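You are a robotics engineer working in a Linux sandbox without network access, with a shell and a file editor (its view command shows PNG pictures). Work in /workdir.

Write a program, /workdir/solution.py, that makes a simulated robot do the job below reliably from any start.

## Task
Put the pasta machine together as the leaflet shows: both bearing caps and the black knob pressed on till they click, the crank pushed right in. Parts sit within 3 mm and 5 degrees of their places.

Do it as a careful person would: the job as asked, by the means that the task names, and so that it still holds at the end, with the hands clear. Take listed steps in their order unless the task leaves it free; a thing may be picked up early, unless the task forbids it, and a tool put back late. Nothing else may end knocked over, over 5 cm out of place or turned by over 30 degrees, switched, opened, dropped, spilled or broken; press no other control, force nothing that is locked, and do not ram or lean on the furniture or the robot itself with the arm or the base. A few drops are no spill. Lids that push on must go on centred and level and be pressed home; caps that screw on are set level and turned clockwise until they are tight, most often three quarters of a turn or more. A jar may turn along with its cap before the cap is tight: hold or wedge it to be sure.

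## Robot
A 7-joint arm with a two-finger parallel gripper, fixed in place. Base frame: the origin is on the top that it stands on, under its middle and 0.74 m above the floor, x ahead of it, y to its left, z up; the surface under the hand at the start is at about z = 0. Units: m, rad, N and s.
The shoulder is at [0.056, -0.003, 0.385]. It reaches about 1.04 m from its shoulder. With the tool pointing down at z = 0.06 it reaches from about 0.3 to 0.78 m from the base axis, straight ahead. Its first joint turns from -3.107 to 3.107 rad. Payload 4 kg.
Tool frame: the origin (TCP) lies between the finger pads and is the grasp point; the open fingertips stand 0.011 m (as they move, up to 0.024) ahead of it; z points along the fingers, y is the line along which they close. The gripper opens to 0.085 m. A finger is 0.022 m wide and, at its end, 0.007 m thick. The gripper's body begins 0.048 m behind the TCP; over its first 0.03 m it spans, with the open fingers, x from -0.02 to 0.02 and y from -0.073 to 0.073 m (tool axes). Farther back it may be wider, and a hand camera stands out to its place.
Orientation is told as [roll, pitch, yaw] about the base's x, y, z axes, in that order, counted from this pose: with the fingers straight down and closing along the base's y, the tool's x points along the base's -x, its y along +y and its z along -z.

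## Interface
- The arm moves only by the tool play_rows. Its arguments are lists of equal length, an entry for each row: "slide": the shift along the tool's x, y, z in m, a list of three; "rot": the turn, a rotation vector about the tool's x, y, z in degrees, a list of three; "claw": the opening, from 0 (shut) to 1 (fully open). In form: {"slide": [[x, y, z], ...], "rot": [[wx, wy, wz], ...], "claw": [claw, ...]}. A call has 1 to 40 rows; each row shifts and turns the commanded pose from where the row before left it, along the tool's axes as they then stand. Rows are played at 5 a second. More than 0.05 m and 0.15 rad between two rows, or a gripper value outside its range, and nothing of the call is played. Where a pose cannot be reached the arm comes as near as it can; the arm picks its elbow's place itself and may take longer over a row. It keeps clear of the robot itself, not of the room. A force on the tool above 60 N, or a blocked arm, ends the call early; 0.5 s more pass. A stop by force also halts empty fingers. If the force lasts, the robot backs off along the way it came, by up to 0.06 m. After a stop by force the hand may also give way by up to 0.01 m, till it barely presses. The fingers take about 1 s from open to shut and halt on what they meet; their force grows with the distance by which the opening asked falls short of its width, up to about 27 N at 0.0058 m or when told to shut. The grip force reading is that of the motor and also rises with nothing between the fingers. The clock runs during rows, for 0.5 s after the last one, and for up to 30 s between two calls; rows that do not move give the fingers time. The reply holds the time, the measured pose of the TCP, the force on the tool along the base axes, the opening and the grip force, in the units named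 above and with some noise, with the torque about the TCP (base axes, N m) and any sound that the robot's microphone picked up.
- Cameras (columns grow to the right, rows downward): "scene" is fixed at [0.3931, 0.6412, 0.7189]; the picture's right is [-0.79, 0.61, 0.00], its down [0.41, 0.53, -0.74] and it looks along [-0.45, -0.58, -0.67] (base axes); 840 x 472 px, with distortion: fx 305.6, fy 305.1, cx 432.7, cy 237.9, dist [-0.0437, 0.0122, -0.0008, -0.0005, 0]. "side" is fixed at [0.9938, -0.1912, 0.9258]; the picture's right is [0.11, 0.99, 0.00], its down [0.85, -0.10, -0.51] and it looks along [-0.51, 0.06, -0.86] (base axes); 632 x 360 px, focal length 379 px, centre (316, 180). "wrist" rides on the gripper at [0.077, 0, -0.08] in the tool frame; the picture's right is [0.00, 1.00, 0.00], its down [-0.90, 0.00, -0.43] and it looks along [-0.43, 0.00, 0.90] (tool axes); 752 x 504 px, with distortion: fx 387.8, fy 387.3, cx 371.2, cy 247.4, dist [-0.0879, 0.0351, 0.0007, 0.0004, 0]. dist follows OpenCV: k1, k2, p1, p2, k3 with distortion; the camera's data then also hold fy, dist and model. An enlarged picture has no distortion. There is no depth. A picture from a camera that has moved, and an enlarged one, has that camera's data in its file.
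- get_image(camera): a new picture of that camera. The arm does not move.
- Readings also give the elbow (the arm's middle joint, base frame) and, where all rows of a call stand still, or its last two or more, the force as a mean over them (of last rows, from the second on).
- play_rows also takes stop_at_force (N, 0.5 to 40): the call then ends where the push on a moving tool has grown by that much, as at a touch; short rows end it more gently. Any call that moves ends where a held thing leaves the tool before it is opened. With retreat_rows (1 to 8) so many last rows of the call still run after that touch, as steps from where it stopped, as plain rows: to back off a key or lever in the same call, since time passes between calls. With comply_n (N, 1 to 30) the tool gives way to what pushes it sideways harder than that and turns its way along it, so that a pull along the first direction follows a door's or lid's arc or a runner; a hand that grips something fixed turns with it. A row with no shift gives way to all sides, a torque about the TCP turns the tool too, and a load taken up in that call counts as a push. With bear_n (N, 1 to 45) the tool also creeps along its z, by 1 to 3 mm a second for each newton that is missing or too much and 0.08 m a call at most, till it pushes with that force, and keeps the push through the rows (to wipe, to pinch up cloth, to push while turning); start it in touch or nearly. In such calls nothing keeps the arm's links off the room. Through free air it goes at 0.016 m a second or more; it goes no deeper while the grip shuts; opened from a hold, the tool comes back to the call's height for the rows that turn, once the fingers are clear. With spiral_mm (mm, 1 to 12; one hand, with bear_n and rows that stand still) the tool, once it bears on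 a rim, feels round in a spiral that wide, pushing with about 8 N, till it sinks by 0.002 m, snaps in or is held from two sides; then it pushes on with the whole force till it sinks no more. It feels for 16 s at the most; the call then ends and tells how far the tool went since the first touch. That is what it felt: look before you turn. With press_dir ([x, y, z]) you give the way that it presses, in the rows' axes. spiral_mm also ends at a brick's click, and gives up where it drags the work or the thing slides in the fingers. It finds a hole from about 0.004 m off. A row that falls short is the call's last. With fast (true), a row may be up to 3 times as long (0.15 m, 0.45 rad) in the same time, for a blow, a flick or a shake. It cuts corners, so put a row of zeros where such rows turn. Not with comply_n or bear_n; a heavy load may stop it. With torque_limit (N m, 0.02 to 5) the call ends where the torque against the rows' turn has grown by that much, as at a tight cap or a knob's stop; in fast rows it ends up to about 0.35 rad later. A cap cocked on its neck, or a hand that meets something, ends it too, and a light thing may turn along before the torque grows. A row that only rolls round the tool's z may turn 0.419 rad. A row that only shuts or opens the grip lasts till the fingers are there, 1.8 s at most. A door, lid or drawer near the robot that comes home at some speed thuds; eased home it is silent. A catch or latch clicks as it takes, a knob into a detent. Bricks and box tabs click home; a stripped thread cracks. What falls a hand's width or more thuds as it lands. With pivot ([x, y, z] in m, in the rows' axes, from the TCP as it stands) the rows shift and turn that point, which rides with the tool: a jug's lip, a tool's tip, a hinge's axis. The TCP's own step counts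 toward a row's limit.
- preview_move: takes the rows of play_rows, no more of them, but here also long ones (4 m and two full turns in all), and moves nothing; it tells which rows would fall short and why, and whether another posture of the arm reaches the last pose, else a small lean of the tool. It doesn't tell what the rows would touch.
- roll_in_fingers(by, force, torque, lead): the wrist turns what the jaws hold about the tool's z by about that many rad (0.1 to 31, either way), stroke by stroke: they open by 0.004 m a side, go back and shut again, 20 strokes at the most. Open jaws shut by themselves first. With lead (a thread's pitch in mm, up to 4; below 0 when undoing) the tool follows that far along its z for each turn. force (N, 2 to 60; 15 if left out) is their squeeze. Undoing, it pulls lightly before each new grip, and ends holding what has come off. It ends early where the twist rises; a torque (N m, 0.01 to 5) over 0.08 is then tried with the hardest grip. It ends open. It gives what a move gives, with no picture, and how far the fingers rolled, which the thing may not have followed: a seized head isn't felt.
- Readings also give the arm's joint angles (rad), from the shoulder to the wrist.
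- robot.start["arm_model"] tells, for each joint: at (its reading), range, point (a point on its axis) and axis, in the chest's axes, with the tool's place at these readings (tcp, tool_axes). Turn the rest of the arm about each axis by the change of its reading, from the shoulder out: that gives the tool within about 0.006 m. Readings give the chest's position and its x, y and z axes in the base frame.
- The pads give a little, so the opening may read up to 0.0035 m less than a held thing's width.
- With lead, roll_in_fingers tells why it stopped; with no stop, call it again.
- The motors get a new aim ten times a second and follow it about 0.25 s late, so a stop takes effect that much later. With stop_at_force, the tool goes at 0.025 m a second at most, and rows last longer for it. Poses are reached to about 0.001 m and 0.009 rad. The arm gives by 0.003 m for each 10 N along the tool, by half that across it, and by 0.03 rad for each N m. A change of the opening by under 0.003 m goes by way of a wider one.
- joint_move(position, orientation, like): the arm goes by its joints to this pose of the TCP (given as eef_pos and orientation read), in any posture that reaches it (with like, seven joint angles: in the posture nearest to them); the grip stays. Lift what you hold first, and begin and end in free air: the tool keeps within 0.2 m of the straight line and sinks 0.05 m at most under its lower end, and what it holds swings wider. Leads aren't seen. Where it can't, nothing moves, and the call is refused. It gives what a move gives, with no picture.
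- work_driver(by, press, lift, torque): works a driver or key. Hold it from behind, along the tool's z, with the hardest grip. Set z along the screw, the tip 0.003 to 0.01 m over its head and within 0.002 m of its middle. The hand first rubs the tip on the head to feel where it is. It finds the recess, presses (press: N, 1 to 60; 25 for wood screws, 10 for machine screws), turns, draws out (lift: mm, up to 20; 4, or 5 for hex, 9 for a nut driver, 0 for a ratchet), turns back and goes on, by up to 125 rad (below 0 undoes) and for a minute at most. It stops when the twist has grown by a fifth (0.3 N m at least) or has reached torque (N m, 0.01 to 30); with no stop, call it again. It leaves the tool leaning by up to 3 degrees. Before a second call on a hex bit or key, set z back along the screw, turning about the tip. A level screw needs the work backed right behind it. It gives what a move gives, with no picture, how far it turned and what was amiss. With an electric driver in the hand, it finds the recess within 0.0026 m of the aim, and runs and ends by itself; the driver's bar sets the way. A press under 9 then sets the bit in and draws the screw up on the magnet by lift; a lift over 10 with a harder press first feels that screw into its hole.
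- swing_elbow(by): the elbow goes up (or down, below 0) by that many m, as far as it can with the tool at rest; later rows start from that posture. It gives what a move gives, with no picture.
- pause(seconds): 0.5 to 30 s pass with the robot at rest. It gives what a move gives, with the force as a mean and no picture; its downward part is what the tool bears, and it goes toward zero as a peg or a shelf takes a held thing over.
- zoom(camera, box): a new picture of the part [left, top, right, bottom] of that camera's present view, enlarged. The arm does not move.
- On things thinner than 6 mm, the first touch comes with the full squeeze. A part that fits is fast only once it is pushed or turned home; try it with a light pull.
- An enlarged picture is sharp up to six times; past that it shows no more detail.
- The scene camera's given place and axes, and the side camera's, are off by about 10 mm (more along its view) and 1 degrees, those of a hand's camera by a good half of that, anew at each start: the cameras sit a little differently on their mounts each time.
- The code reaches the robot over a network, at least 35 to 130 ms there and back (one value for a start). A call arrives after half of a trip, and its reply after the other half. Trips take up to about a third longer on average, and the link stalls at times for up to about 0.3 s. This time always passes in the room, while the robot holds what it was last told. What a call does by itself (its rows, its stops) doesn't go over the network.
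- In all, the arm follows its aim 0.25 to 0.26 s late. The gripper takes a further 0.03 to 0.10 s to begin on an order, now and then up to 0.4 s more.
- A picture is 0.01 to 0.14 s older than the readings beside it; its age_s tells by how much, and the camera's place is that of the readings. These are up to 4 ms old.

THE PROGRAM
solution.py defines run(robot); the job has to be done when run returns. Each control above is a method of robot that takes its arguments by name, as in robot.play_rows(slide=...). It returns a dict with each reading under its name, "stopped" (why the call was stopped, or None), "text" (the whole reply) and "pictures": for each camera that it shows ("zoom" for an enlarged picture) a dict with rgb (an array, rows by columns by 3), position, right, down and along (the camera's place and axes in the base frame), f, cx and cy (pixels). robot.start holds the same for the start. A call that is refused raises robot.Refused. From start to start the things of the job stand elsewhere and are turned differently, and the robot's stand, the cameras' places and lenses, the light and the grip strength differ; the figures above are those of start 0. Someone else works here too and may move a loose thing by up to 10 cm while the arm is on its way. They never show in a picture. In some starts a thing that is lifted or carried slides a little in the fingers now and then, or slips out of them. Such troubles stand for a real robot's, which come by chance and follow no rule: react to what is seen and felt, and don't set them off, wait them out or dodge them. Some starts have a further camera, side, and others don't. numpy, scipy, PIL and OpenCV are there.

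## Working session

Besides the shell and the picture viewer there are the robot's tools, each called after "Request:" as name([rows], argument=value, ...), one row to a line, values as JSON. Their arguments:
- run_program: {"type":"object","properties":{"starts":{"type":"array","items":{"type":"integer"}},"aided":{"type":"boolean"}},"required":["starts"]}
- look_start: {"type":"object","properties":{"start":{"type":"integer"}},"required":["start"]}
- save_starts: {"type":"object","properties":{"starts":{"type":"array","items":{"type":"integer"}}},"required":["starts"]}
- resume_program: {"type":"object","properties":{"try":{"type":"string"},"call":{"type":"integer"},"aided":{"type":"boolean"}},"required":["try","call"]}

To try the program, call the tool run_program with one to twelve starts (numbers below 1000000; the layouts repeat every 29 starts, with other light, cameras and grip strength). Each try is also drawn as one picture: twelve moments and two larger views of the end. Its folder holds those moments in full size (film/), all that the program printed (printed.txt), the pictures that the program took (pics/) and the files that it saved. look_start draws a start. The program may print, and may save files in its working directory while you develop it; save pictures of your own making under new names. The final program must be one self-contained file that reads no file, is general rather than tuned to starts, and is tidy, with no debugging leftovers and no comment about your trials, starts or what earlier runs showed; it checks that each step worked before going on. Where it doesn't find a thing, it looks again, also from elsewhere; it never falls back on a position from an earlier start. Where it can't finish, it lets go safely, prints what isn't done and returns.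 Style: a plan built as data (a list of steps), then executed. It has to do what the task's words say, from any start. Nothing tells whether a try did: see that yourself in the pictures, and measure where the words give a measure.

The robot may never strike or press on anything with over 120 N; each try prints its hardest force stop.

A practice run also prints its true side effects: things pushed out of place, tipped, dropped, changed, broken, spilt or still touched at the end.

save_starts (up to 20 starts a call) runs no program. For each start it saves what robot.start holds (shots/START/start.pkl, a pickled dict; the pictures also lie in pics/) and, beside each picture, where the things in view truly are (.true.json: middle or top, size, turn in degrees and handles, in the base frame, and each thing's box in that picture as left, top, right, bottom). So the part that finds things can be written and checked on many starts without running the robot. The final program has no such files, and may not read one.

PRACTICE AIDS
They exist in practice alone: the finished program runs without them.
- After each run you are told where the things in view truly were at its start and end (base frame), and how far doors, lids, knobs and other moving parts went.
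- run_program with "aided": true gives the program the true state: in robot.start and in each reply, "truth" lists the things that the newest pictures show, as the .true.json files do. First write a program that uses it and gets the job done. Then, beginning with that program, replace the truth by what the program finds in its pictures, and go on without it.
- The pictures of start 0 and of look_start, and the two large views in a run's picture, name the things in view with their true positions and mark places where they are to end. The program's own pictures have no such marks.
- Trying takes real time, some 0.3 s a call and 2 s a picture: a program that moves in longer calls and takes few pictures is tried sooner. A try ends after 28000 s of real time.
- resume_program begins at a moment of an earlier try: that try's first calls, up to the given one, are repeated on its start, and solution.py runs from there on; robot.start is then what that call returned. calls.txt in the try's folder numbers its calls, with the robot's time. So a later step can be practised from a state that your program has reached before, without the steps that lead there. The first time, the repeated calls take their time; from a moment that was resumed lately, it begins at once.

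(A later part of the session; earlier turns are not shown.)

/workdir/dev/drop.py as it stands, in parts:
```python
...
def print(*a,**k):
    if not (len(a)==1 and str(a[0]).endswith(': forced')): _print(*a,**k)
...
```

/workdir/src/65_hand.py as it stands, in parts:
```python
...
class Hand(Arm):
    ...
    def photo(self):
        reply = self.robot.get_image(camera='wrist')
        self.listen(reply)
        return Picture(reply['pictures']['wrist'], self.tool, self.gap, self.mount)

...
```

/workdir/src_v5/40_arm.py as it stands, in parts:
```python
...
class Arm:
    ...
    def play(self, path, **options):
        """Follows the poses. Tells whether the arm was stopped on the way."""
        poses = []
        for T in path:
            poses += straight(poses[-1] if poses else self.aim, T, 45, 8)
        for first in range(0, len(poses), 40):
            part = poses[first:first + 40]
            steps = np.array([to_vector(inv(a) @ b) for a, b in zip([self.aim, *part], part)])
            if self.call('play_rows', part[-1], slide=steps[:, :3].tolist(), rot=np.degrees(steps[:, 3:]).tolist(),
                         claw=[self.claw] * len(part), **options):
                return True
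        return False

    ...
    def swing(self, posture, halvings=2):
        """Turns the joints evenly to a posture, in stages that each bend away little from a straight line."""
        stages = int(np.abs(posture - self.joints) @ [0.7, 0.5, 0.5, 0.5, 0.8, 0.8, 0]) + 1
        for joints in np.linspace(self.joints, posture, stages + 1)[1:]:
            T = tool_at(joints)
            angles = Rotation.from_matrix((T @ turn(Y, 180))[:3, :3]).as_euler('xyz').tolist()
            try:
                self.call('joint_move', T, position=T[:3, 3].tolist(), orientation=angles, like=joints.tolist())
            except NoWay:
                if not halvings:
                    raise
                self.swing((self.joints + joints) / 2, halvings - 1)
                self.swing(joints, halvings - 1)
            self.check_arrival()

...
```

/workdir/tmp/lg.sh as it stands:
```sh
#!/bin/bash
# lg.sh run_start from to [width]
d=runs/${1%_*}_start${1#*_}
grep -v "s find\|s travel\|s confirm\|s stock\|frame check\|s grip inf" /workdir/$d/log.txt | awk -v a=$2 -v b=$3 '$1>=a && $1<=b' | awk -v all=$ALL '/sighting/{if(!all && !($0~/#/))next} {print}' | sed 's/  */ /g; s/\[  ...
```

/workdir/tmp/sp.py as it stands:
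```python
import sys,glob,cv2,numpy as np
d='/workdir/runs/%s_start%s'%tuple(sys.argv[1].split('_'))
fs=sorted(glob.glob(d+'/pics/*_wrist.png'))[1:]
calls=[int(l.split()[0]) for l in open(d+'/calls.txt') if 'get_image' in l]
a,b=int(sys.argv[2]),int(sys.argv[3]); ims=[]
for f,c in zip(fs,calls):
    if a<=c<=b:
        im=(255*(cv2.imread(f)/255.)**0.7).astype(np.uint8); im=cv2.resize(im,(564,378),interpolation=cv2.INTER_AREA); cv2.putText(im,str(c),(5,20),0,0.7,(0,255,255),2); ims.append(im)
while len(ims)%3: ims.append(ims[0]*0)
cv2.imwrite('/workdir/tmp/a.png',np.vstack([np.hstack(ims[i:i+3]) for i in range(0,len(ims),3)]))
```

View /workdir/runs/042_start602/film.png

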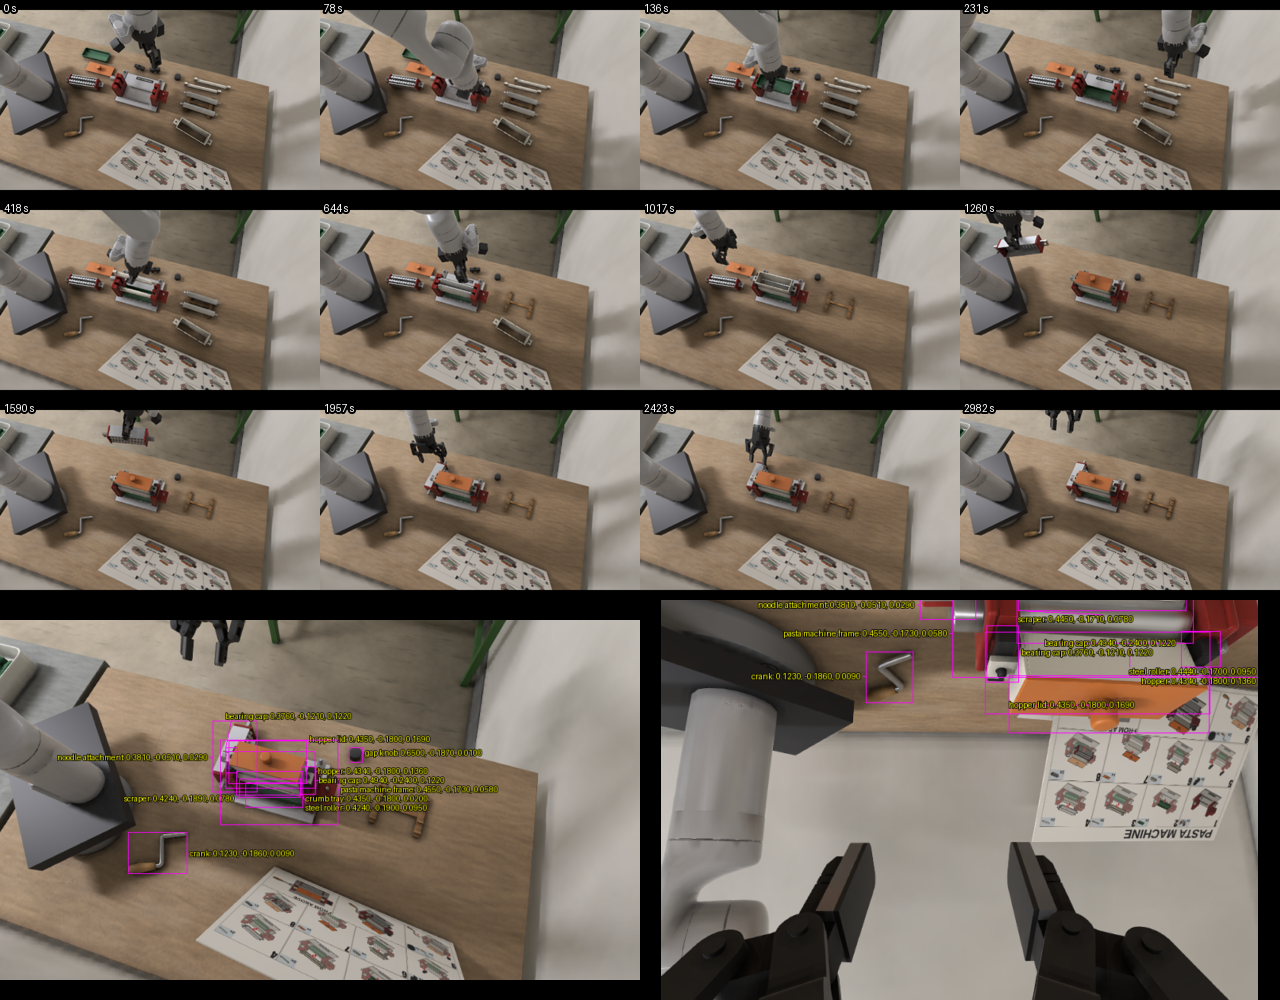

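```bash
cd /workdir; awk '$2>=1500 && $2<=1990' runs/042_start602/calls.txt | tr '\n' ';' | sed 's/ s / /g; s/play_rows/p/g; s/joint_move/j/g; s/get_image/IMG/g' | cut -c1-4000; echo; cat tmp/lg.sh | tail -2; cat dev/*.py | head -120
```

```text
757 1502.8 j;758 1508.8 j;759 1508.9 IMG;760 1511.8 j;761 1514.1 j;762 1515.2 p;763 1515.3 IMG;764 1516.8 p;765 1519.4 j;766 1521.9 j;767 1522.7 p;768 1522.8 IMG;769 1525.6 j;770 1528.0 j;771 1528.1 IMG;772 1531.3 j;773 1531.4 IMG;774 1535.8 j;775 1535.9 IMG;776 1563.3 j;777 1567.0 j;778 1567.2 IMG;779 1568.5 p;780 1570.0 j;781 1570.8 p;782 1571.6 p;783 1571.8 IMG;784 1573.9 p;785 1574.7 p;786 1576.5 p;787 1578.0 p;788 1578.1 IMG;789 1590.1 p;790 1592.7 j;791 1595.0 j;792 1597.3 j;793 1599.5 p;794 1599.7 IMG;795 1601.4 p;796 1602.8 p;797 1603.8 p;798 1605.9 p;799 1609.2 p;800 1611.5 j;801 1613.3 j;802 1615.3 j;803 1617.0 j;804 1618.3 p;805 1618.4 IMG;806 1622.3 j;807 1622.5 IMG;808 1624.4 j;809 1626.0 j;810 1626.2 IMG;811 1628.8 j;812 1628.8 IMG;813 1631.5 j;814 1631.6 IMG;815 1634.2 j;816 1636.5 j;817 1636.5 IMG;818 1656.8 j;819 1662.1 j;820 1662.2 IMG;821 1666.2 j;822 1666.3 IMG;823 1668.4 j;824 1670.1 j;825 1671.1 p;826 1671.2 IMG;827 1672.5 p;828 1675.2 j;829 1675.3 IMG;830 1678.0 j;831 1678.1 IMG;832 1680.5 j;833 1682.4 j;834 1682.5 IMG;835 1704.2 p;836 1706.3 j;837 1708.2 j;838 1710.3 j;839 1710.4 IMG;840 1711.9 p;841 1713.4 j;842 1714.2 p;843 1715.0 p;844 1715.8 p;845 1715.9 IMG;846 1718.0 p;847 1719.5 p;848 1722.7 p;849 1725.0 j;850 1727.1 j;851 1728.5 p;852 1728.6 IMG;853 1731.2 j;854 1733.1 j;855 1733.2 IMG;856 1735.2 j;857 1735.3 IMG;858 1741.6 j;859 1745.5 j;860 1745.6 IMG;861 1748.2 j;862 1750.5 j;863 1750.6 IMG;864 1752.6 j;865 1754.3 j;866 1754.4 IMG;867 1757.0 j;868 1757.1 IMG;869 1759.8 j;870 1759.9 IMG;871 1764.0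 j;872 1764.1 IMG;873 1786.9 j;874 1792.3 j;875 1792.5 IMG;876 1796.6 j;877 1796.7 IMG;878 1799.0 j;879 1800.6 j;880 1801.7 p;881 1801.8 IMG;882 1803.0 p;883 1805.8 j;884 1805.9 IMG;885 1808.6 j;886 1808.7 IMG;887 1811.2 j;888 1813.1 j;889 1813.2 IMG;890 1842.9 j;891 1845.2 j;892 1845.3 IMG;893 1846.6 p;894 1848.0 j;895 1849.1 p;896 1849.9 p;897 1850.7 p;898 1850.8 IMG;899 1853.2 p;900 1854.9 p;901 1859.1 p;902 1859.2 IMG;903 1866.2 p;904 1870.1 j;905 1873.7 j;906 1874.9 p;907 1875.0 IMG;908 1876.5 p;909 1878.0 p;910 1879.0 p;911 1881.0 p;912 1884.3 p;913 1886.7 j;914 1888.5 j;915 1890.5 j;916 1892.2 j;917 1893.5 p;918 1893.6 IMG;919 1897.7 j;920 1897.8 IMG;921 1899.8 j;922 1901.5 j;923 1901.6 IMG;924 1904.2 j;925 1904.3 IMG;926 1907.0 j;927 1907.2 IMG;928 1911.2 j;929 1911.3 IMG;930 1936.0 j;931 1941.3 j;932 1941.4 IMG;933 1945.5 j;934 1945.6 IMG;935 1947.8 j;936 1949.4 j;937 1950.4 p;938 1950.5 IMG;939 1951.8 p;940 1954.5 j;941 1954.6 IMG;942 1957.4 j;943 1957.5 IMG;944 1961.3 j;945 1962.3 p;946 1962.4 IMG;

d=runs/${1%_*}_start${1#*_}
grep -v "s find\|s travel\|s confirm\|s stock\|frame check\|s grip inf" /workdir/$d/log.txt | awk -v a=$2 -v b=$3 '$1>=a && $1<=b' | awk -v all=$ALL '/sighting/{if(!all && !($0~/#/))next} {print}' | sed 's/  */ /g; s/\[ /[/g; s/ \]/]/g' | cut -c1-${4:-230}
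import numpy as np, cv2, pickle, time
from scipy.spatial.transform import Rotation as Rot
np.set_printoptions(precision=4,suppress=True,linewidth=200)
R0=np.diag([-1.,1,-1])
def Rz(a): return Rot.from_euler('z',a).as_matrix()
def pose_of(r): return np.array(r['eef_pos'],float), Rot.from_euler('xyz',r['orientation']).as_matrix()@R0
class Arm:
    def __init__(s,robot):
        s.robot=robot; s.r=robot.start; s.claw=1.0; s.log=[]
    def pose(s): return pose_of(s.r)
    def rows(s,path,step=0.03,turn=0.13):
        p,R=s.pose(); sl=[];ro=[]
        for p1,R1 in path:
            w=Rot.from_matrix(R.T@R1).as_rotvec()
            n=max(1,int(np.ceil(max(np.linalg.norm(p1-p)/step,np.linalg.norm(w)/turn))))
            d=(p1-p)/n; dR=Rot.from_rotvec(w/n).as_matrix()
            for i in range(n):
                sl.append([float(v) for v in R.T@d]); ro.append([float(v) for v in np.degrees(w/n)]); R=R@dR
            p=p1
        return sl,ro
    def move(s,*path,step=0.03,**kw):
        sl,ro=s.rows(path,step)
        for i in range(0,len(sl),40):
            s.r=s.robot.play_rows(slide=sl[i:i+40],rot=ro[i:i+40],claw=[s.claw]*len(sl[i:i+40]),**kw)
            if s.r['stopped']: print('STOP',s.r['stopped']); break
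        p,R=s.pose()
        return p-path[-1][0], Rot.from_matrix(R@path[-1][1].T).as_rotvec()
    def grip(s,c,n=1):
        s.claw=c
        s.r=s.robot.play_rows(slide=[[0,0,0]]*n,rot=[[0,0,0]]*n,claw=[c]*n); return s.r
    def shot(s,tag,pts=None,cam='wrist',full=True):
        if full:
            r=s.robot.get_image(camera=cam); s.pic=r['pictures'][cam]
            s.log.append((tag,'full',s.pose(),s.pic))
        if pts is not None:
            c=s.pic; C=np.array([c['right'],c['down'],c['along']]); q=(np.array(pts)-c['position'])@C.T
            u=q[:,:2]/q[:,2:]*c['f']+[c['cx'],c['cy']]
            H,W=c['rgb'].shape[:2]
            box=[max(0,int(u[:,0].min())),max(0,int(u[:,1].min())),min(W,int(u[:,0].max())),min(H,int(u[:,1].max()))]
            try:
                r=s.robot.zoom(camera=cam,box=box); s.log.append((tag,'zoom',s.pose(),r['pictures']['zoom']))
            except s.robot.Refused as e: print('zoom refused',e)
    def save(s,name='log.pkl'): pickle.dump(s.log,open(name,'wb'))
CAM_P=np.array([0.0761,0.0007,-0.0797])
CAM_R=np.array([[0,1,0],[-0.9022,0,-0.4313],[-0.4313,0,0.9022]]).T
def view(target,az,tilt,dist):
    "camera looks at target from azimuth az, tilt from vertical; tool x (camera side) points to az"
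    d=np.array([np.cos(az),np.sin(az),0])
    along=-d*np.sin(tilt)+np.array([0,0,-1.])*np.cos(tilt)
    right=np.array([-np.sin(az),np.cos(az),0])*-1
    down=np.cross(along,right)
    R=np.array([right,down,along]).T@CAM_R.T
    U,_,V=np.linalg.svd(R); R=U@V
    return np.array(target)-along*dist-R@CAM_P,R
def corners(c,size,yaw):
    g=np.array([[x,y,z] for x in(-.5,.5) for y in(-.5,.5) for z in(-.5,.5)])*size
    return g@Rz(yaw).T+c

def _run(robot):
    job=Job(robot); hand=job.hand; bench=job.bench
    print(os.getcwd())
    m=__import__('re').search(r'start(\d+)',os.getcwd())
    seed=int(m.group(1)) if m else int(abs(robot.start['eef_pos'][0])*1e4)
    rnd=np.random.default_rng(seed); k=[0,2,4,6,7,9][seed%6]; print('k',k)
    for step in PLAN[:k]:
        note('STEP',step.title)
        if job.carry_out(step): break
    if not job.stocktaker.measured: job.stocktaker.take_stock()
    k=len(bench.fitted); DATA=[]
    for step in PLAN[k:k+3]:
        try:
            part=min([p for p in bench.loose if p.kind is step.kind],key=lambda p: norm(p.pose[:3,3]))
            grip,seat=job.choose_grip(part,job.seats(step),step.way,step.slack)
            job.pick(part,grip,step.kind.lift)
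            goal=bench.frame@shift(*(np.multiply(step.way,step.gates[0]+14)))@seat@inv(hand.in_hand)
            swing=hand.swing
            def partly(posture):
                qs=np.linspace(hand.joints,posture,30)
                near=[q for q in qs if np.all(np.abs(carry(inv(bench.frame),(tool_at(q)@hand.in_hand)[:3,3])[:2]-[-.015,-.02])<[.17,.12])]
                swing(near[rnd.integers(len(near))] if near else posture)
                hand.fingers(85); raise Slip('dropped')
            hand.swing=partly
            try: hand.travel(goal)
            finally: hand.swing=swing
        except Slip:
            at=hand.tool@hand.in_hand; hand.held=None
            job.free_hand()
            target=carry(inv(bench.frame),carry(at,part.kind.shape.corners.mean(0)))/MM; target[2]=30
            n=len(robot.pics)
            job.stocktaker.views([(target,h,t,300) for h,t in ((-135,30),(-45,30),(0,0),(45,30),(135,30))])
            DATA.append(dict(kind=part.kind.name,at=at,pics=robot.pics[n:],state=state(job)))
            pickle.dump(DATA,open('data.pkl','wb'))
        except Exception as e: print('skip',step.title,e); job.free_hand()
    robot.pics.clear()


import pickle, os, time, traceback, warnings
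warnings.filterwarnings('ignore','Gimbal')
np.set_printoptions(precision=2, suppress=True, linewidth=200)
LOG=open('log.txt','w'); COUNT=[0]; JOB=[None]; CALLS=[0]
def fmt(w):
    if isinstance(w,np.ndarray) and w.shape==(4,4): return '<%s %s>'%(w[:3,3]*1e3,Rotation.from_matrix(w[:3,:3]).as_euler('xyz',degrees=True))
    if isinstance(w,np.ndarray) and w.shape==(6,) and np.abs(w[:3]).max()<0.2: return '[%s %s]'%(w[:3]*1e3,np.degrees(w[3:]))
    if isinstance(w,(float,np.floating)): return '%.2f'%w
    if isinstance(w,tuple): return '('+' '.join(fmt(x) for x in w)+')'
    if isinstance(w,Part): return w.kind.name+fmt(w.pose)
    if isinstance(w,str) and 'eef_pos' in w: return ' | '.join(l for l in w.split('\n') if l.split(':')[0] not in ('time_s','eef_pos','orientation','contact_force','torque','finger_gap','grasp_force','joint angles','elbow','chest position','chest axes','mean force') and not l.startswith('joints allow')).replace('the force on the tool changed by as much as was asked; the commanded pose now lies on the row\'s line, as far along as the tool got','TOUCH')[:400]
    return str(w)
def note(*words):
    job=JOB[0]; out=[]
    if words[0]=='sightings':
        _,kind,found,pictures=words
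        for s in found: note('sighting', Part(kind, s.pose), s.evidence, s.share, job.bench.clearance(Part(kind, s.pose).skin), *pictures[:2 * (s is found[0])])
        return
    if words[0]=='STEP': checkpoint(job,[s.title for s in PLAN].index(words[1])+12*(len(job.bench.fitted)==12))
    if words[0]=='TROUBLE': print('%d'%CALLS[0],end=' '); checkpoint(job,'c%d'%CALLS[0])
    if words[0]=='STEP': STEPNAME[0]=words[1][:14]
    for w in words:
        if isinstance(w,Picture):
            im=(255*(w.rgb[:,:,::-1]/255.)**0.7).astype(np.uint8).copy()
```

```bash
cd /workdir; cat build.py; ls dev; sed -n '/^def checkpoint/,$p' dev/dbg.py 2>/dev/null | head -90; python3 tmp/sp.py 042_602 778 900
```

```text
import sys,glob,re,os,py_compile
os.chdir('/workdir')
s='\n\n'.join(open(f).read() for f in sorted(glob.glob('src/[1-7]*.py')))
if len(sys.argv)==1: s=re.sub(r'(?m)^ *note\(.*\n','',s)
s+=''.join(open('dev/%s.py'%n).read() for n in sys.argv[1:])
open('solution.py','w').write(s); py_compile.compile('solution.py',doraise=True)
base.py
data.py
dbg.py
drop.py
e1.py
e2.py
e3.py
fitshape.py
geo.py
o.py
odd.py
r.py
res.py
shapes.py
t1.py
t2.py
x1.py
x2.py
x3.py
def checkpoint(job,tag):
    pickle.dump(state(job),open('state_%s.pkl'%tag,'wb'))
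_init=Job.__init__
def _job_init(job,robot): _init(job,robot); JOB[0]=job
Job.__init__=_job_init
_run=run
def run(robot):
    spy=Spy(robot)
    try: _run(spy)
    except Exception: traceback.print_exc(); print(traceback.format_exc()[-600:],file=LOG,flush=True)
    finally: pickle.dump(spy.pics,open('pics.pkl','wb'))
```

View /workdir/tmp/a.png

```text
read_image /workdir/tmp/a.png failed: ret.returncode=1, ret.stderr=b'convert: the picture is 1692x4536 pixels; each side may be at most 4096\n'
```

```bash
cd /workdir; python3 tmp/sp.py 042_602 820 846; cat dev/res.py; sed -n '/^def state/,/^def checkpoint/p' dev/dbg.py; cat dev/r.py
```

```text
def resumed(robot,path):
    spy=Spy(robot); job=Job(spy); restore(job,pickle.load(open(path,'rb'))); job.hand.aim=job.hand.tool
    return spy,job
def state(job):
    b,h,s=job.bench,job.hand,job.stocktaker
    return dict(mount=h.mount,frame=b.frame,leaflet=b.leaflet,rest=b.roller_rest,loose=[(p.kind.name,p.pose) for p in b.loose],fitted=[PLAN.index(x) for x in b.fitted],aim=h.aim,claw=h.claw,held=h.held and (h.held.kind.name,h.held.pose),in_hand=h.in_hand,tint=s.tint,measured=s.measured,clicked=h.clicked,width=h.width,table=b.table,astray=[(p.kind.name,p.pose) for p in b.astray])
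def restore(job,d):
    b,h,s=job.bench,job.hand,job.stocktaker
    h.mount,b.frame,b.leaflet=d['mount'],d['frame'],d['leaflet']; b.loose=[Part(KINDS[n],T) for n,T in d['loose']]; b.fitted=[PLAN[i] for i in d['fitted']]
    b.roller_rest=d.get('rest'); h.width=d.get('width'); b.table=d.get('table',(b.frame,np.array([-.35,-.2]),np.array([.31,.25]))); b.astray=[Part(KINDS[n],T) for n,T in d.get('astray',[])]
    h.aim,h.claw,h.in_hand,h.clicked=d['aim'],d['claw'],d['in_hand'],d['clicked']; h.held=d['held'] and Part(KINDS[d['held'][0]],d['held'][1]); s.tint,s.measured=d['tint'],d['measured']
def checkpoint(job,tag):
def run(robot):
    spy=Spy(robot); job=Job(spy); JOB[0]=job
    restore(job,pickle.load(open(STATE,'rb')))
    try:
        for i in ORDER:
            step=PLAN[i]; note('STEP',step.title); job.do(step); checkpoint(job,i+1); note(spy.truth and [t for t in spy.truth if t['name'] in (step.kind.name,'pasta machine frame')])
    except Trouble as e: note('TROUBLE',e); print('TROUBLE',e)
    finally: pickle.dump(spy.pics,open('pics.pkl','wb'))
```

View /workdir/tmp/a.png

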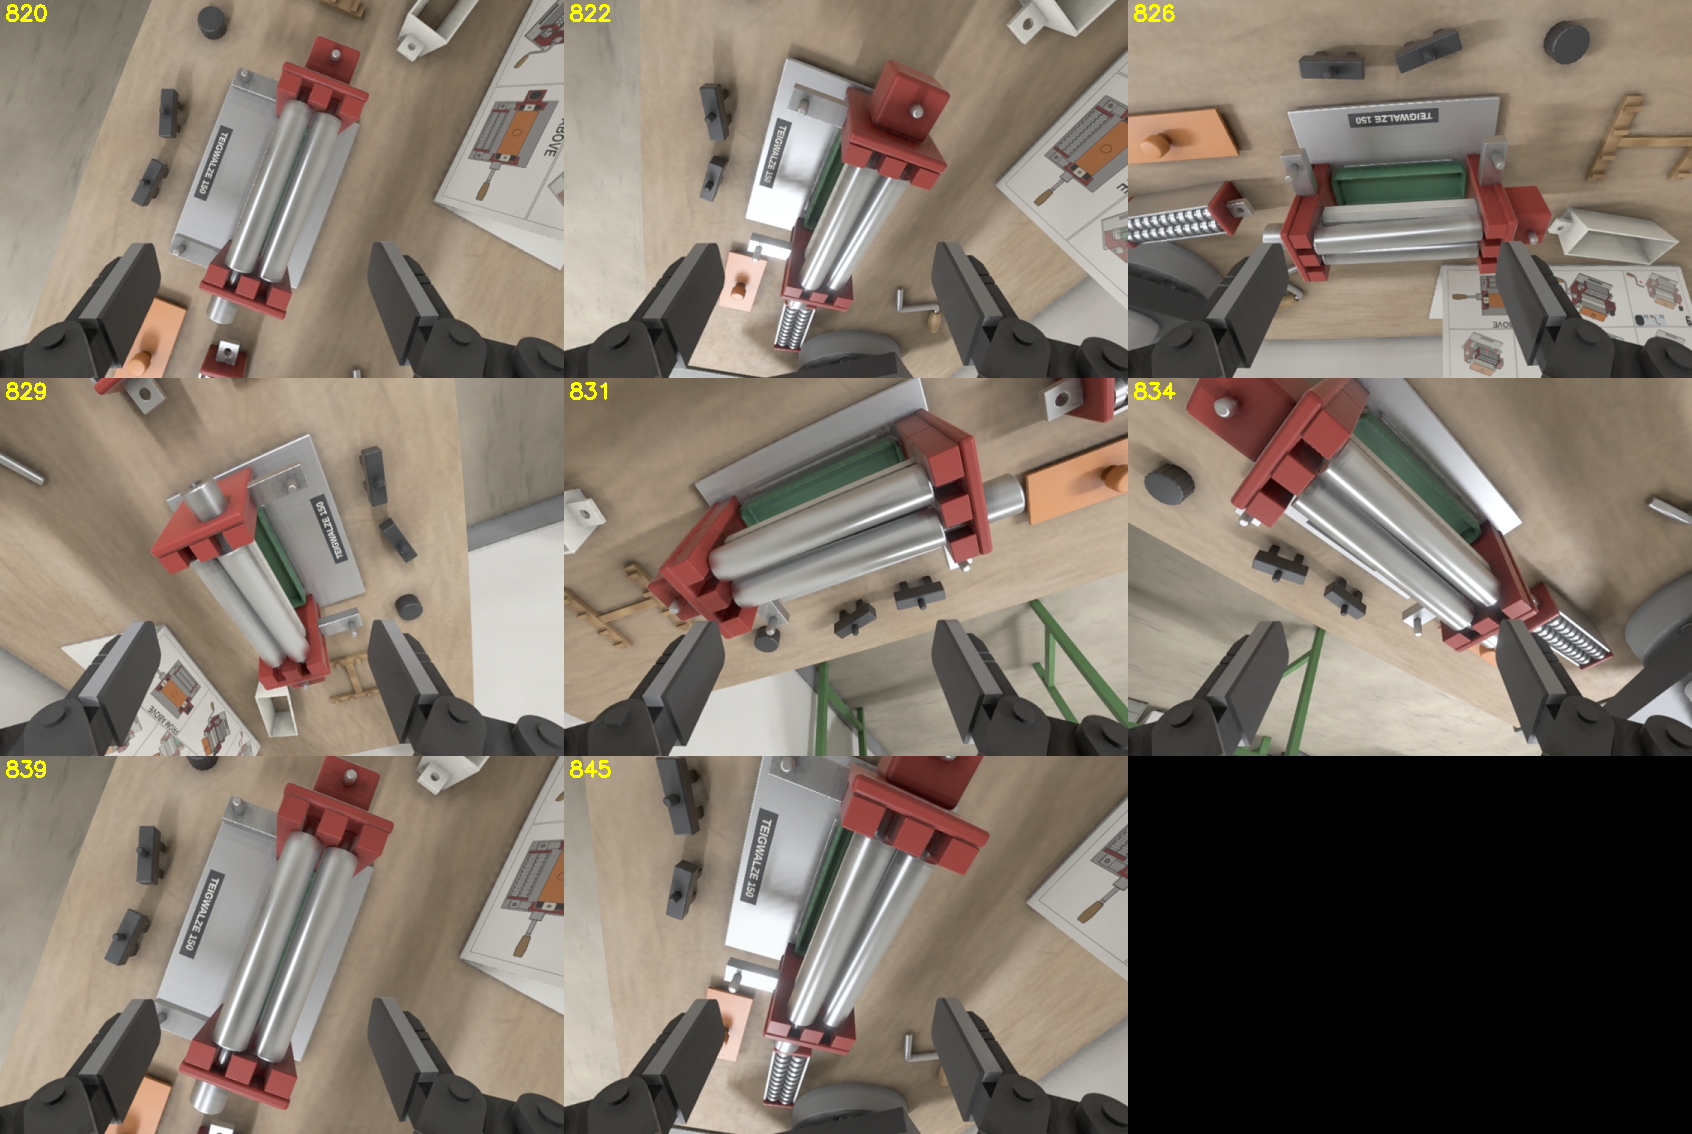

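```bash
cd /workdir; ls runs/042_start602/pics | wc -l; ls runs/042_start602/pics/*_wrist.png | wc -l; ls runs/042_start602/pics | sed -n '1,12p'; ls runs/042_start602/pics | tail -8; grep -c get_image runs/042_start602/calls.txt
```

```text
750
373
000_scene.json
000_scene.png
000_side.json
000_side.png
000_wrist.json
000_wrist.png
005_wrist.json
005_wrist.png
009_wrist.json
009_wrist.png
011_wrist.json
011_wrist.png
988_wrist.json
988_wrist.png
991_wrist.json
991_wrist.png
993_wrist.json
993_wrist.png
997_wrist.json
997_wrist.png
372
```

```bash
cd /workdir; sed -i "s|fs=sorted(glob.glob(d+'/pics/\*_wrist.png'))\[1:\]|fs=sorted(glob.glob(d+'/pics/*_wrist.png'),key=lambda f:int(f.split('/')[-1].split('_')[0]))[1:]|" tmp/sp.py; python3 tmp/sp.py 042_602 820 846
```

```text
(no output)
```

View /workdir/tmp/a.png

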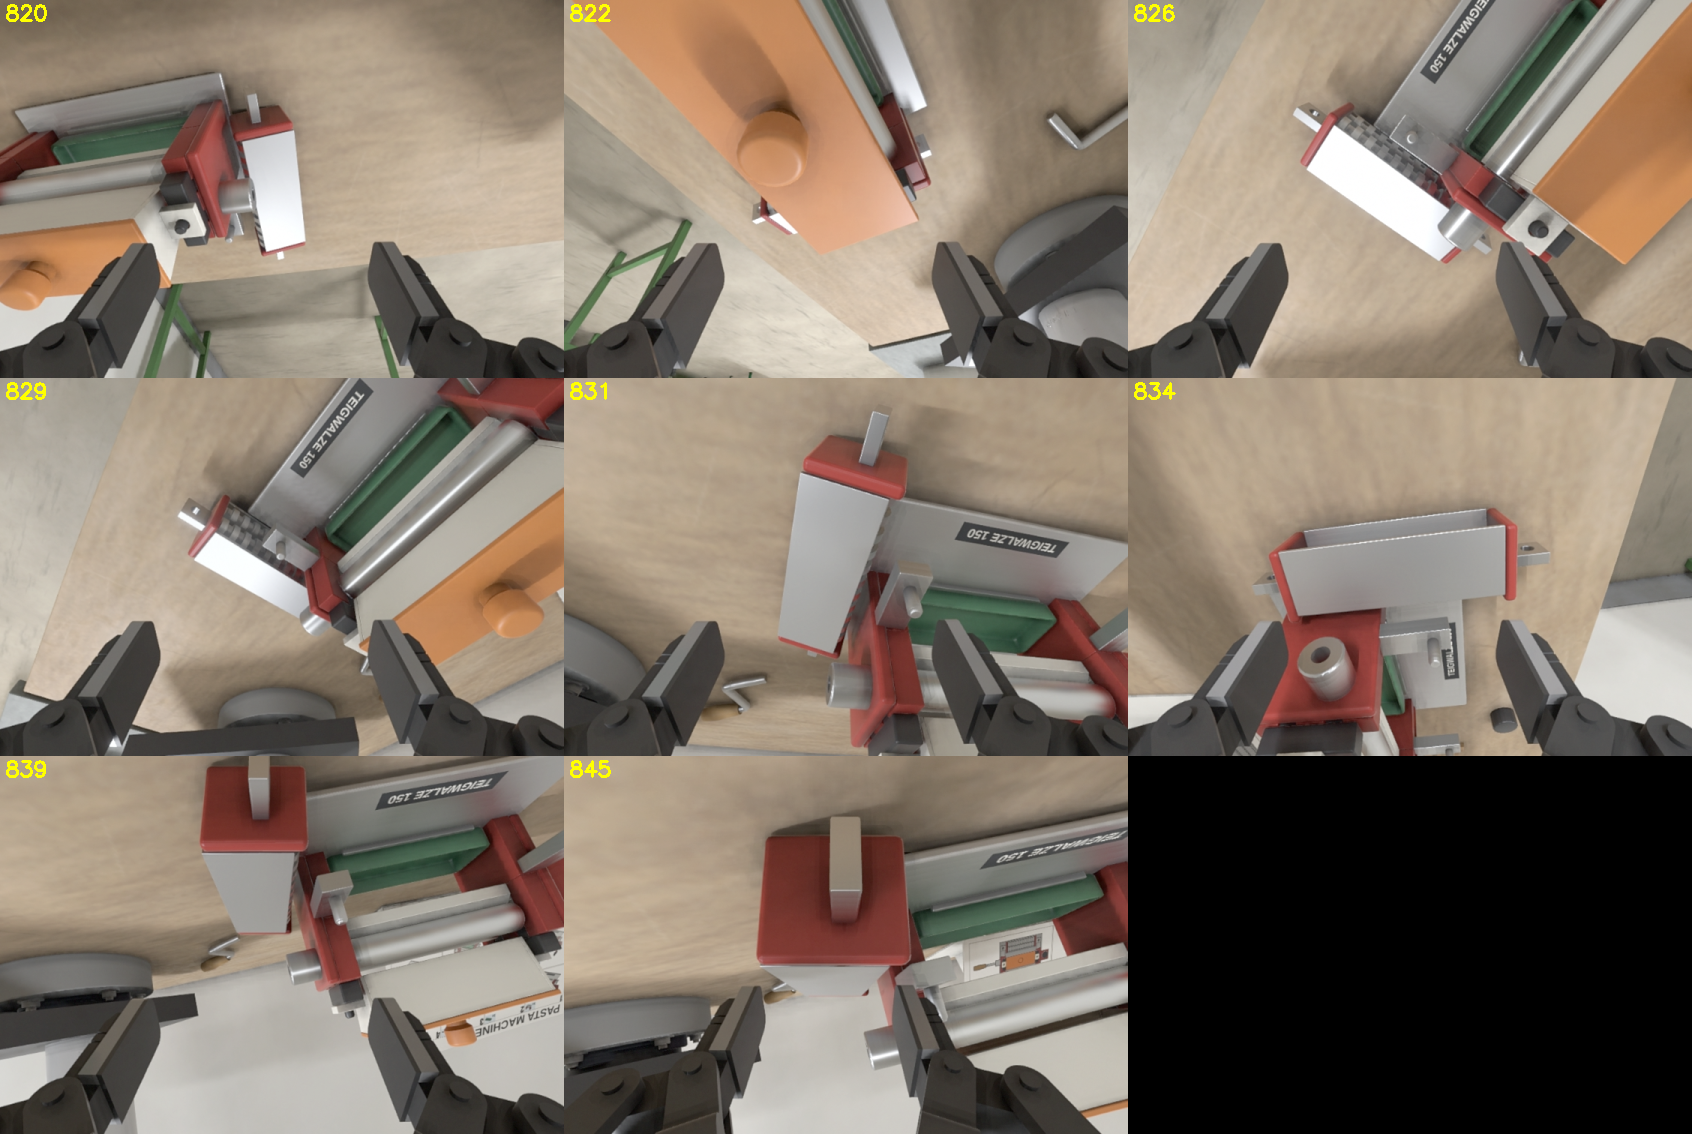

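```bash
cd /workdir; cat dev/x3.py; echo ------; cat dev/odd.py | head -40; echo -----; tail -25 runs/040_start406/solution.py; grep -n "def noodle_shape" -A22 src/20_shapes.py; grep -n "def frame_shape" -A32 src/20_shapes.py; grep -n "def hand_solids" -B12 -A28 src/20_shapes.py
```

```text
def _run(robot):
    hand=Hand(robot,Bench()); hand.claw=0.0
    goal=np.array([-0.16,1.02,0,1.46,-0.62,1.87,2.78])
    print(hand.joints)
    for share in (1,0.75,0.5,0.25):
        j=hand.joints+(goal-hand.joints)*share
        try: hand.swing(j); print(share,'ok',hand.joints); 
        except Trouble as e: print(share,j,e)
    for b in (1.7,1.6,1.8,1.87,1.95,2.05):
        j=goal.copy(); j[5]=b
        try: hand.swing(j); print(b,'ok',hand.joints); 
        except Trouble as e: print(b,j,e)
    print([ (j['range']) for j in robot.start['arm_model']['joints']] if 'arm_model' in robot.start else '')
------

import re
def seed_of(): return int(re.search(r'start(\d+)',os.getcwd()).group(1))
HUNTS=[]
_hunt=Stocktaker.hunt
def hunt(self,kind):
    robot=self.hand.robot; n=len(robot.pics); st=state(JOB[0]); part=None
    try: part=_hunt(self,kind); return part
    finally:
        ts=[t for p in robot.pics[n:] for t in (p['truth'] or []) if t['name']==kind.name]
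        HUNTS.append(dict(kind=kind.name,pics=robot.pics[n:],state=st,pose=part and part.pose)); pickle.dump(HUNTS,open('hunts.pkl','wb'))
        if part and ts:
            t=min(ts,key=lambda t:norm(part.middle-t['centre']))
            print('  hunt',kind.name,'views',len(robot.pics)-n,'err %.0f'%(norm(part.middle-t['centre'])/MM),'tilt %.0f'%np.degrees(np.arccos(part.pose[2,2])),'true',t['tilt'],'at',np.round(carry(inv(self.bench.frame),part.middle)/MM))
        else: print('  hunt',kind.name,part and fmt(part),{tuple(np.round(t['centre'],2).tolist()) for t in ts})
Stocktaker.hunt=hunt
CASES=[[(TRAY,180),(CAP,'y'),(SCRAPER,90)],[(KNOB,180),(HOPPER,90),(LID,130)],[(NOODLE,90),(CAP,90),(HOPPER,180)],[(NOODLE,180),(KNOB,90),(TRAY,90)]]
def _run(robot):
    job=Job(robot); hand=job.hand; bench=job.bench; job.stocktaker.take_stock()
    def attempt(step,f):
        try:
            job.free_hand(step)
            return f()
        except Trouble as e:
            note('TROUBLE',str(e),hand.reply['text'])
            if isinstance(e,Slip) and hand.held: bench.lose(Part(hand.held.kind,hand.tool@hand.in_hand)); hand.held=None
    for kind,angle in CASES[seed_of()%4]:
        step=[s for s in PLAN if s.kind is kind][0]; note('STEP',step.title); R=turn(Y,90) if angle=='y' else turn(X,angle); rests=kind.rests; job.tried=[]
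        print('CASE',kind.name,angle); cur=[None]
        def spoil():
            part=cur[0]=job.fetch(kind)
            if abs(np.degrees(np.arccos(part.pose[2,2])-np.arccos(R[2,2])))<20: return True
            cur[0]=None
            job.pick(part,job.righting_grip(step,part)); job.set_aside(step)
            if not bench.astray: hand.rise(); bench.lose(bench.loose[-1])
        object.__setattr__(kind,'rests',(R,)); job.fitting_grip=lambda *a:True
        for _ in range(3):
            if attempt(step,spoil): break
        object.__setattr__(kind,'rests',rests); del job.fitting_grip
        print(' righting',CALLS[0])
-----
import numpy as np
def show(r):
    print(r['text'][:900])
    for t in r.get('truth') or []:
        if t['name'] in ('pasta machine frame','noodle attachment','hopper','hopper lid'): print(t['name'],t['centre'],t['yaw'],t['tilt'])
def run(robot):
    show(robot.start)
    r=robot.get_image(camera='wrist'); show(r)
    r=robot.zoom(camera='scene',box=[180,190,330,320])
184:def noodle_shape():
185-    holes = [(hole, side * UP) for z, side in ((32.5, 1), (25, -1)) for hole in both_ends(ring(Z, 88.9, 0, z, 4.6))]
186-    red = both_ends(box(66.5, 74.8, -23.7, 23.7, 0, 50.6, 2.8))
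187-    steel = [box(-66.5, 66.5, -21.3, 21.3, 20, 35.8), *both_sides(box(-67, 67, 21.3, 24, 0, 44.5)),
188-             *both_ends(box(74.8, 99.8, -10.9, 10.9, 25, 32.5))]
189-    return Shape('red', red + steel, holes, painted=both_ends(box(66.5, 74.8, -23.7, 23.7, 40, 50.6)))
190-
191-
192-def crank_shape():
193-    """The tip is at the origin, the shaft lies along +x and the arm along +y."""
194-    def bend(x, y, start):
195-        angles = np.linspace(start, start + 90, 5)
196-        return np.vstack([carry(pose((x, y, 0)) @ turn(Z, angle), ring(Y, 5.2, 0, 0, 4.9)) for angle in angles])
197-    steel = [rod(X, 0, 0, (0, 3.9), (0.9, 4.9), (54, 4.9)), rod(Y, 55.8, 0, (2, 4.9), (66, 4.9)),
198-             rod(X, 67.9, 0, (58, 4.9), (69, 4.9)), bend(50.6, 5.2, -90), bend(61, 62.7, 90)]
199-    handle = rod(X, 67.9, 0, (68.4, 7.8), (101.6, 11), (124.2, 9.1), (125.6, 7.8))
200-    return Shape('pale', [*steel, handle], painted=steel, creased=False)
201-
202-
203-def knob_shape():
204-    return Shape('black', [rod(Z, 0, 0, (0, 16), (18.4, 16), (19.6, 15.3))], 3 * [(ring(Z, 0, 0, 0, 4.1), -UP)])
205-
206-
131:def frame_shape():
132-    """The origin is on the table between the cheeks; +x is the crank's side and -y the front."""
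133-    cheek = [box(76.3, 92, -35.8, 35.8, 10.1, 65.9), box(76.3, 92, -8.1, 8.1, 65.9, 114.7),
134-             *both_sides(box(76.3, 92, 18.9, 35.8, 65.9, 114.7)), box(91.9, 100.9, -37.6, 37.6, 9.9, 114.7, 2.7)]
135-    red = [box(-142.7, -100.4, -21.8, 21.8, 50, 94.6, 4), *both_ends(*cheek)]
136-    base, rail = box(-104.8, 104.8, -99.6, 59.6, 0, 10.1, 2.1), box(-59.6, 59.6, 29.1, 32.9, 9, 11.8, 1.3)
137-    knob_pin = rod(Z, -125, 0, (94.6, 3.9), (105, 3.9), (106.6, 3.1))
138-    socket = rod(X, -13.5, 95, (100.9, 13), (124.3, 13), (125, 11.8))
139-    bracket, front_pin = box(79.5, 98.8, -83.8, -35.8, 52.9, 65), rod(Z, 89, -72, (65, 3.9), (80.7, 3.9), (82.9, 2.8))
140-    steel = [base, *both_sides(rail), knob_pin, socket, *both_ends(bracket, front_pin)]
141-    label = np.array([[-44.9, -93, 10.1], [44.9, -93, 10.1], [44.9, -77.2, 10.1], [-44.9, -77.2, 10.1]])
142-    return Shape('red', red + steel, [(label, UP), (ring(X, -13.5, 95, 125, 5.2), np.eye(3)[X])], painted=red)
143-
144-
145-def tray_shape():
146-    def level(z, radius):
147-        corner = ring(Z, 0, 0, z, radius)[:7] + [68.3, 22.5, 0]
148-        return np.vstack([corner, corner[::-1] * [-1, 1, 1], corner * [-1, -1, 1], corner[::-1] * [1, -1, 1]])
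149-    body = np.vstack([level(0, 2.4), level(0.9, 4.3), level(2.8, 5.3), level(18.7, 5.3), level(19.7, 4.7)])
150-    return Shape('green', [body], [(level(19.7, 2.9), UP)], hollow=np.vstack([level(2.4, 2.9), level(99, 2.9)]))
151-
152-
153-def scraper_shape():
154-    blade = np.vstack([box(-74, 74, -8, 8, 0, 10), box(-74, 74, -2.4, 2.4, 0, 16.4)])
155-    block = np.vstack([box(76.6, 90.8, -4.8, 4.8, 1.5, 23.9), box(76.6, 90.8, -3.4, 3.4, 0, 1.5)])
156-    return Shape('pale', [blade, *both_ends(box(74, 76.6, -4.5, 4.5, 1.5, 13.8), block)])
157-
158-
159-def roller_shape():
160-    return Shape('pale', [rod(X, 0, 0, (-74.6, 12.5), (74.6, 12.5)),
161-                          *both_ends(rod(X, 0, 0, (74.6, 4.9), (88.9, 4.9), (90.8, 3.9)))])
162-
163-
219-
220-def stand_shape():
221-    """The robot's own foot, plate and pole."""
222-    return Shape('black', [box(-96, 118, -134, 218, 66, 98), rod(Z, 0, 40, (0, 110), (66, 110)),
223-                           rod(Z, 60, 0, (98, 50), (440, 50)), rod(Z, -56, 178, (98, 32), (1200, 32))])
224-
225-
226-def finger_reach(gap):
227-    """How far the fingertips stand ahead of the TCP at this opening; both in mm."""
228-    return min(24.0, np.sqrt(57 ** 2 - (gap / 2 - 5) ** 2) - 32)
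229-
230-
231:def hand_solids(gap):
232-    """The fingers with their linkage, the hand's body, its camera and the wrist, in tool axes."""
233-    def slab(half_width, *outline):
234-        return np.array([[x, y, z] for x in (-half_width, half_width) for y, z in outline])
235-    y, tip = gap / 2, finger_reach(gap)
236-    finger = slab(11, (y, tip), (y + 7, tip), (y + 13, tip - 30), (y + 13, tip - 38), (y, tip - 38))
237-    knuckle = slab(14, (y, tip - 38), (y + 15, tip - 34), (y + 32, tip - 48), (y + 32, tip - 57))
238-    outer = slab(17, (y + 19, tip - 51), (y + 32, tip - 51), (69, tip - 97), (55, tip - 106))
239-    inner = slab(19.5, (y + 2, tip - 42), (y + 13, tip - 42), (19, -78), (7, -78))
240-    return [*both_sides(finger, knuckle, outer, inner), box(-30, 30, -40, 40, -110, -63),
241-            box(-60, -30, -21, 21, -122, -76), box(66, 100, -18, 18, -110, -74),
242-            box(40, 92, -46, 46, -172, -140), rod(Z, 0, 0, (-350, 47), (-110, 45))]
```

```bash
cd /workdir; python3 - <<'EOF'
import re
L=[l.split() for l in open('runs/042_start602/calls.txt')]
# list reach_for patterns: IMG followed by p (feel) 
prev=None
for i,l in enumerate(L):
    if int(l[0])>690 and l[3]=='get_image' and L[i-1][3]=='play_rows' and L[i-2][3]=='play_rows': print(l[0],l[1],[x[3][0]+':'+x[1] for x in L[i+1:i+6]])
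EOF
```

```text
722 1412.2 ['p:1414.2', 'p:1415.1', 'p:1415.9', 'p:1417.6', 'p:1419.2']
728 1419.3 ['p:1427.3', 'p:1429.9', 'j:1432.4', 'j:1434.6', 'p:1436.5']
783 1571.8 ['p:1573.9', 'p:1574.7', 'p:1576.5', 'p:1578.0', 'g:1578.1']
788 1578.1 ['p:1590.1', 'j:1592.7', 'j:1595.0', 'j:1597.3', 'p:1599.5']
845 1715.9 ['p:1718.0', 'p:1719.5', 'p:1722.7', 'j:1725.0', 'j:1727.1']
898 1850.8 ['p:1853.2', 'p:1854.9', 'p:1859.1', 'g:1859.2', 'p:1866.2']
902 1859.2 ['p:1866.2', 'j:1870.1', 'j:1873.7', 'p:1874.9', 'g:1875.0']
955 2001.5 ['p:2003.5', 'p:2004.7', 'p:2007.8', 'j:2010.7', 'p:2011.9']
1008 2140.6 ['p:2142.8', 'p:2143.6', 'p:2144.4', 'p:2145.2', 'p:2146.9']
1015 2148.6 ['p:2155.4', 'j:2161.3', 'p:2162.3', 'g:2162.4', 'p:2164.1']
1066 2285.0 ['p:2287.7', 'p:2289.3', 'p:2292.6', 'j:2295.0', 'j:2297.1']
1119 2424.4 ['p:2427.0', 'p:2428.8', 'p:2432.1', 'j:2434.5', 'j:2436.6']
1171 2563.1 ['p:2565.7', 'p:2567.9', 'p:2571.2', 'j:2573.8', 'j:2575.9']
1221 2700.7 ['p:2702.8', 'p:2704.0', 'p:2707.1', 'j:2709.9', 'p:2711.2']
1271 2834.4 ['p:2836.6', 'p:2838.0', 'p:2841.2', 'j:2844.6', 'p:2845.8']
1323 2974.4 ['p:2976.8', 'p:2978.4', 'p:2981.9']
```

```bash
cd /workdir; cat > tmp/sq.py <<'EOF'
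import sys,glob,cv2,numpy as np
d='/workdir/runs/%s_start%s'%tuple(sys.argv[1].split('_')); ims=[]
for c in map(int,sys.argv[2:]):
    im=(255*(cv2.imread(d+'/pics/%03d_wrist.png'%(c+1))/255.)**0.7).astype(np.uint8); im=cv2.resize(im,(470,315),interpolation=cv2.INTER_AREA); cv2.putText(im,str(c),(5,20),0,0.7,(0,255,255),2); ims.append(im)
while len(ims)%4: ims.append(ims[0]*0)
cv2.imwrite('/workdir/tmp/a.png',np.vstack([np.hstack(ims[i:i+4]) for i in range(0,len(ims),4)]))
EOF
python3 tmp/sq.py 042_602 722 728 783 788 794 845 898 902 907 955 1008 1015 1066 1119 1171 1221 1271 1323
```

```text
[ WARN:0@0.008] global loadsave.cpp:275 findDecoder imread_('/workdir/runs/042_start602/pics/723_wrist.png'): can't open/read file: check file path/integrity
Traceback (most recent call last):
  File "/workdir/tmp/sq.py", line 4, in <module>
    im=(255*(cv2.imread(d+'/pics/%03d_wrist.png'%(c+1))/255.)**0.7).astype(np.uint8); im=cv2.resize(im,(470,315),interpolation=cv2.INTER_AREA); cv2.putText(im,str(c),(5,20),0,0.7,(0,255,255),2); ims.append(im)
             ~~~~~~~~~~~~~~~~~~~~~~~~~~~~~~~~~~~~~~~~~~^~~~~
TypeError: unsupported operand type(s) for /: 'NoneType' and 'float'
```

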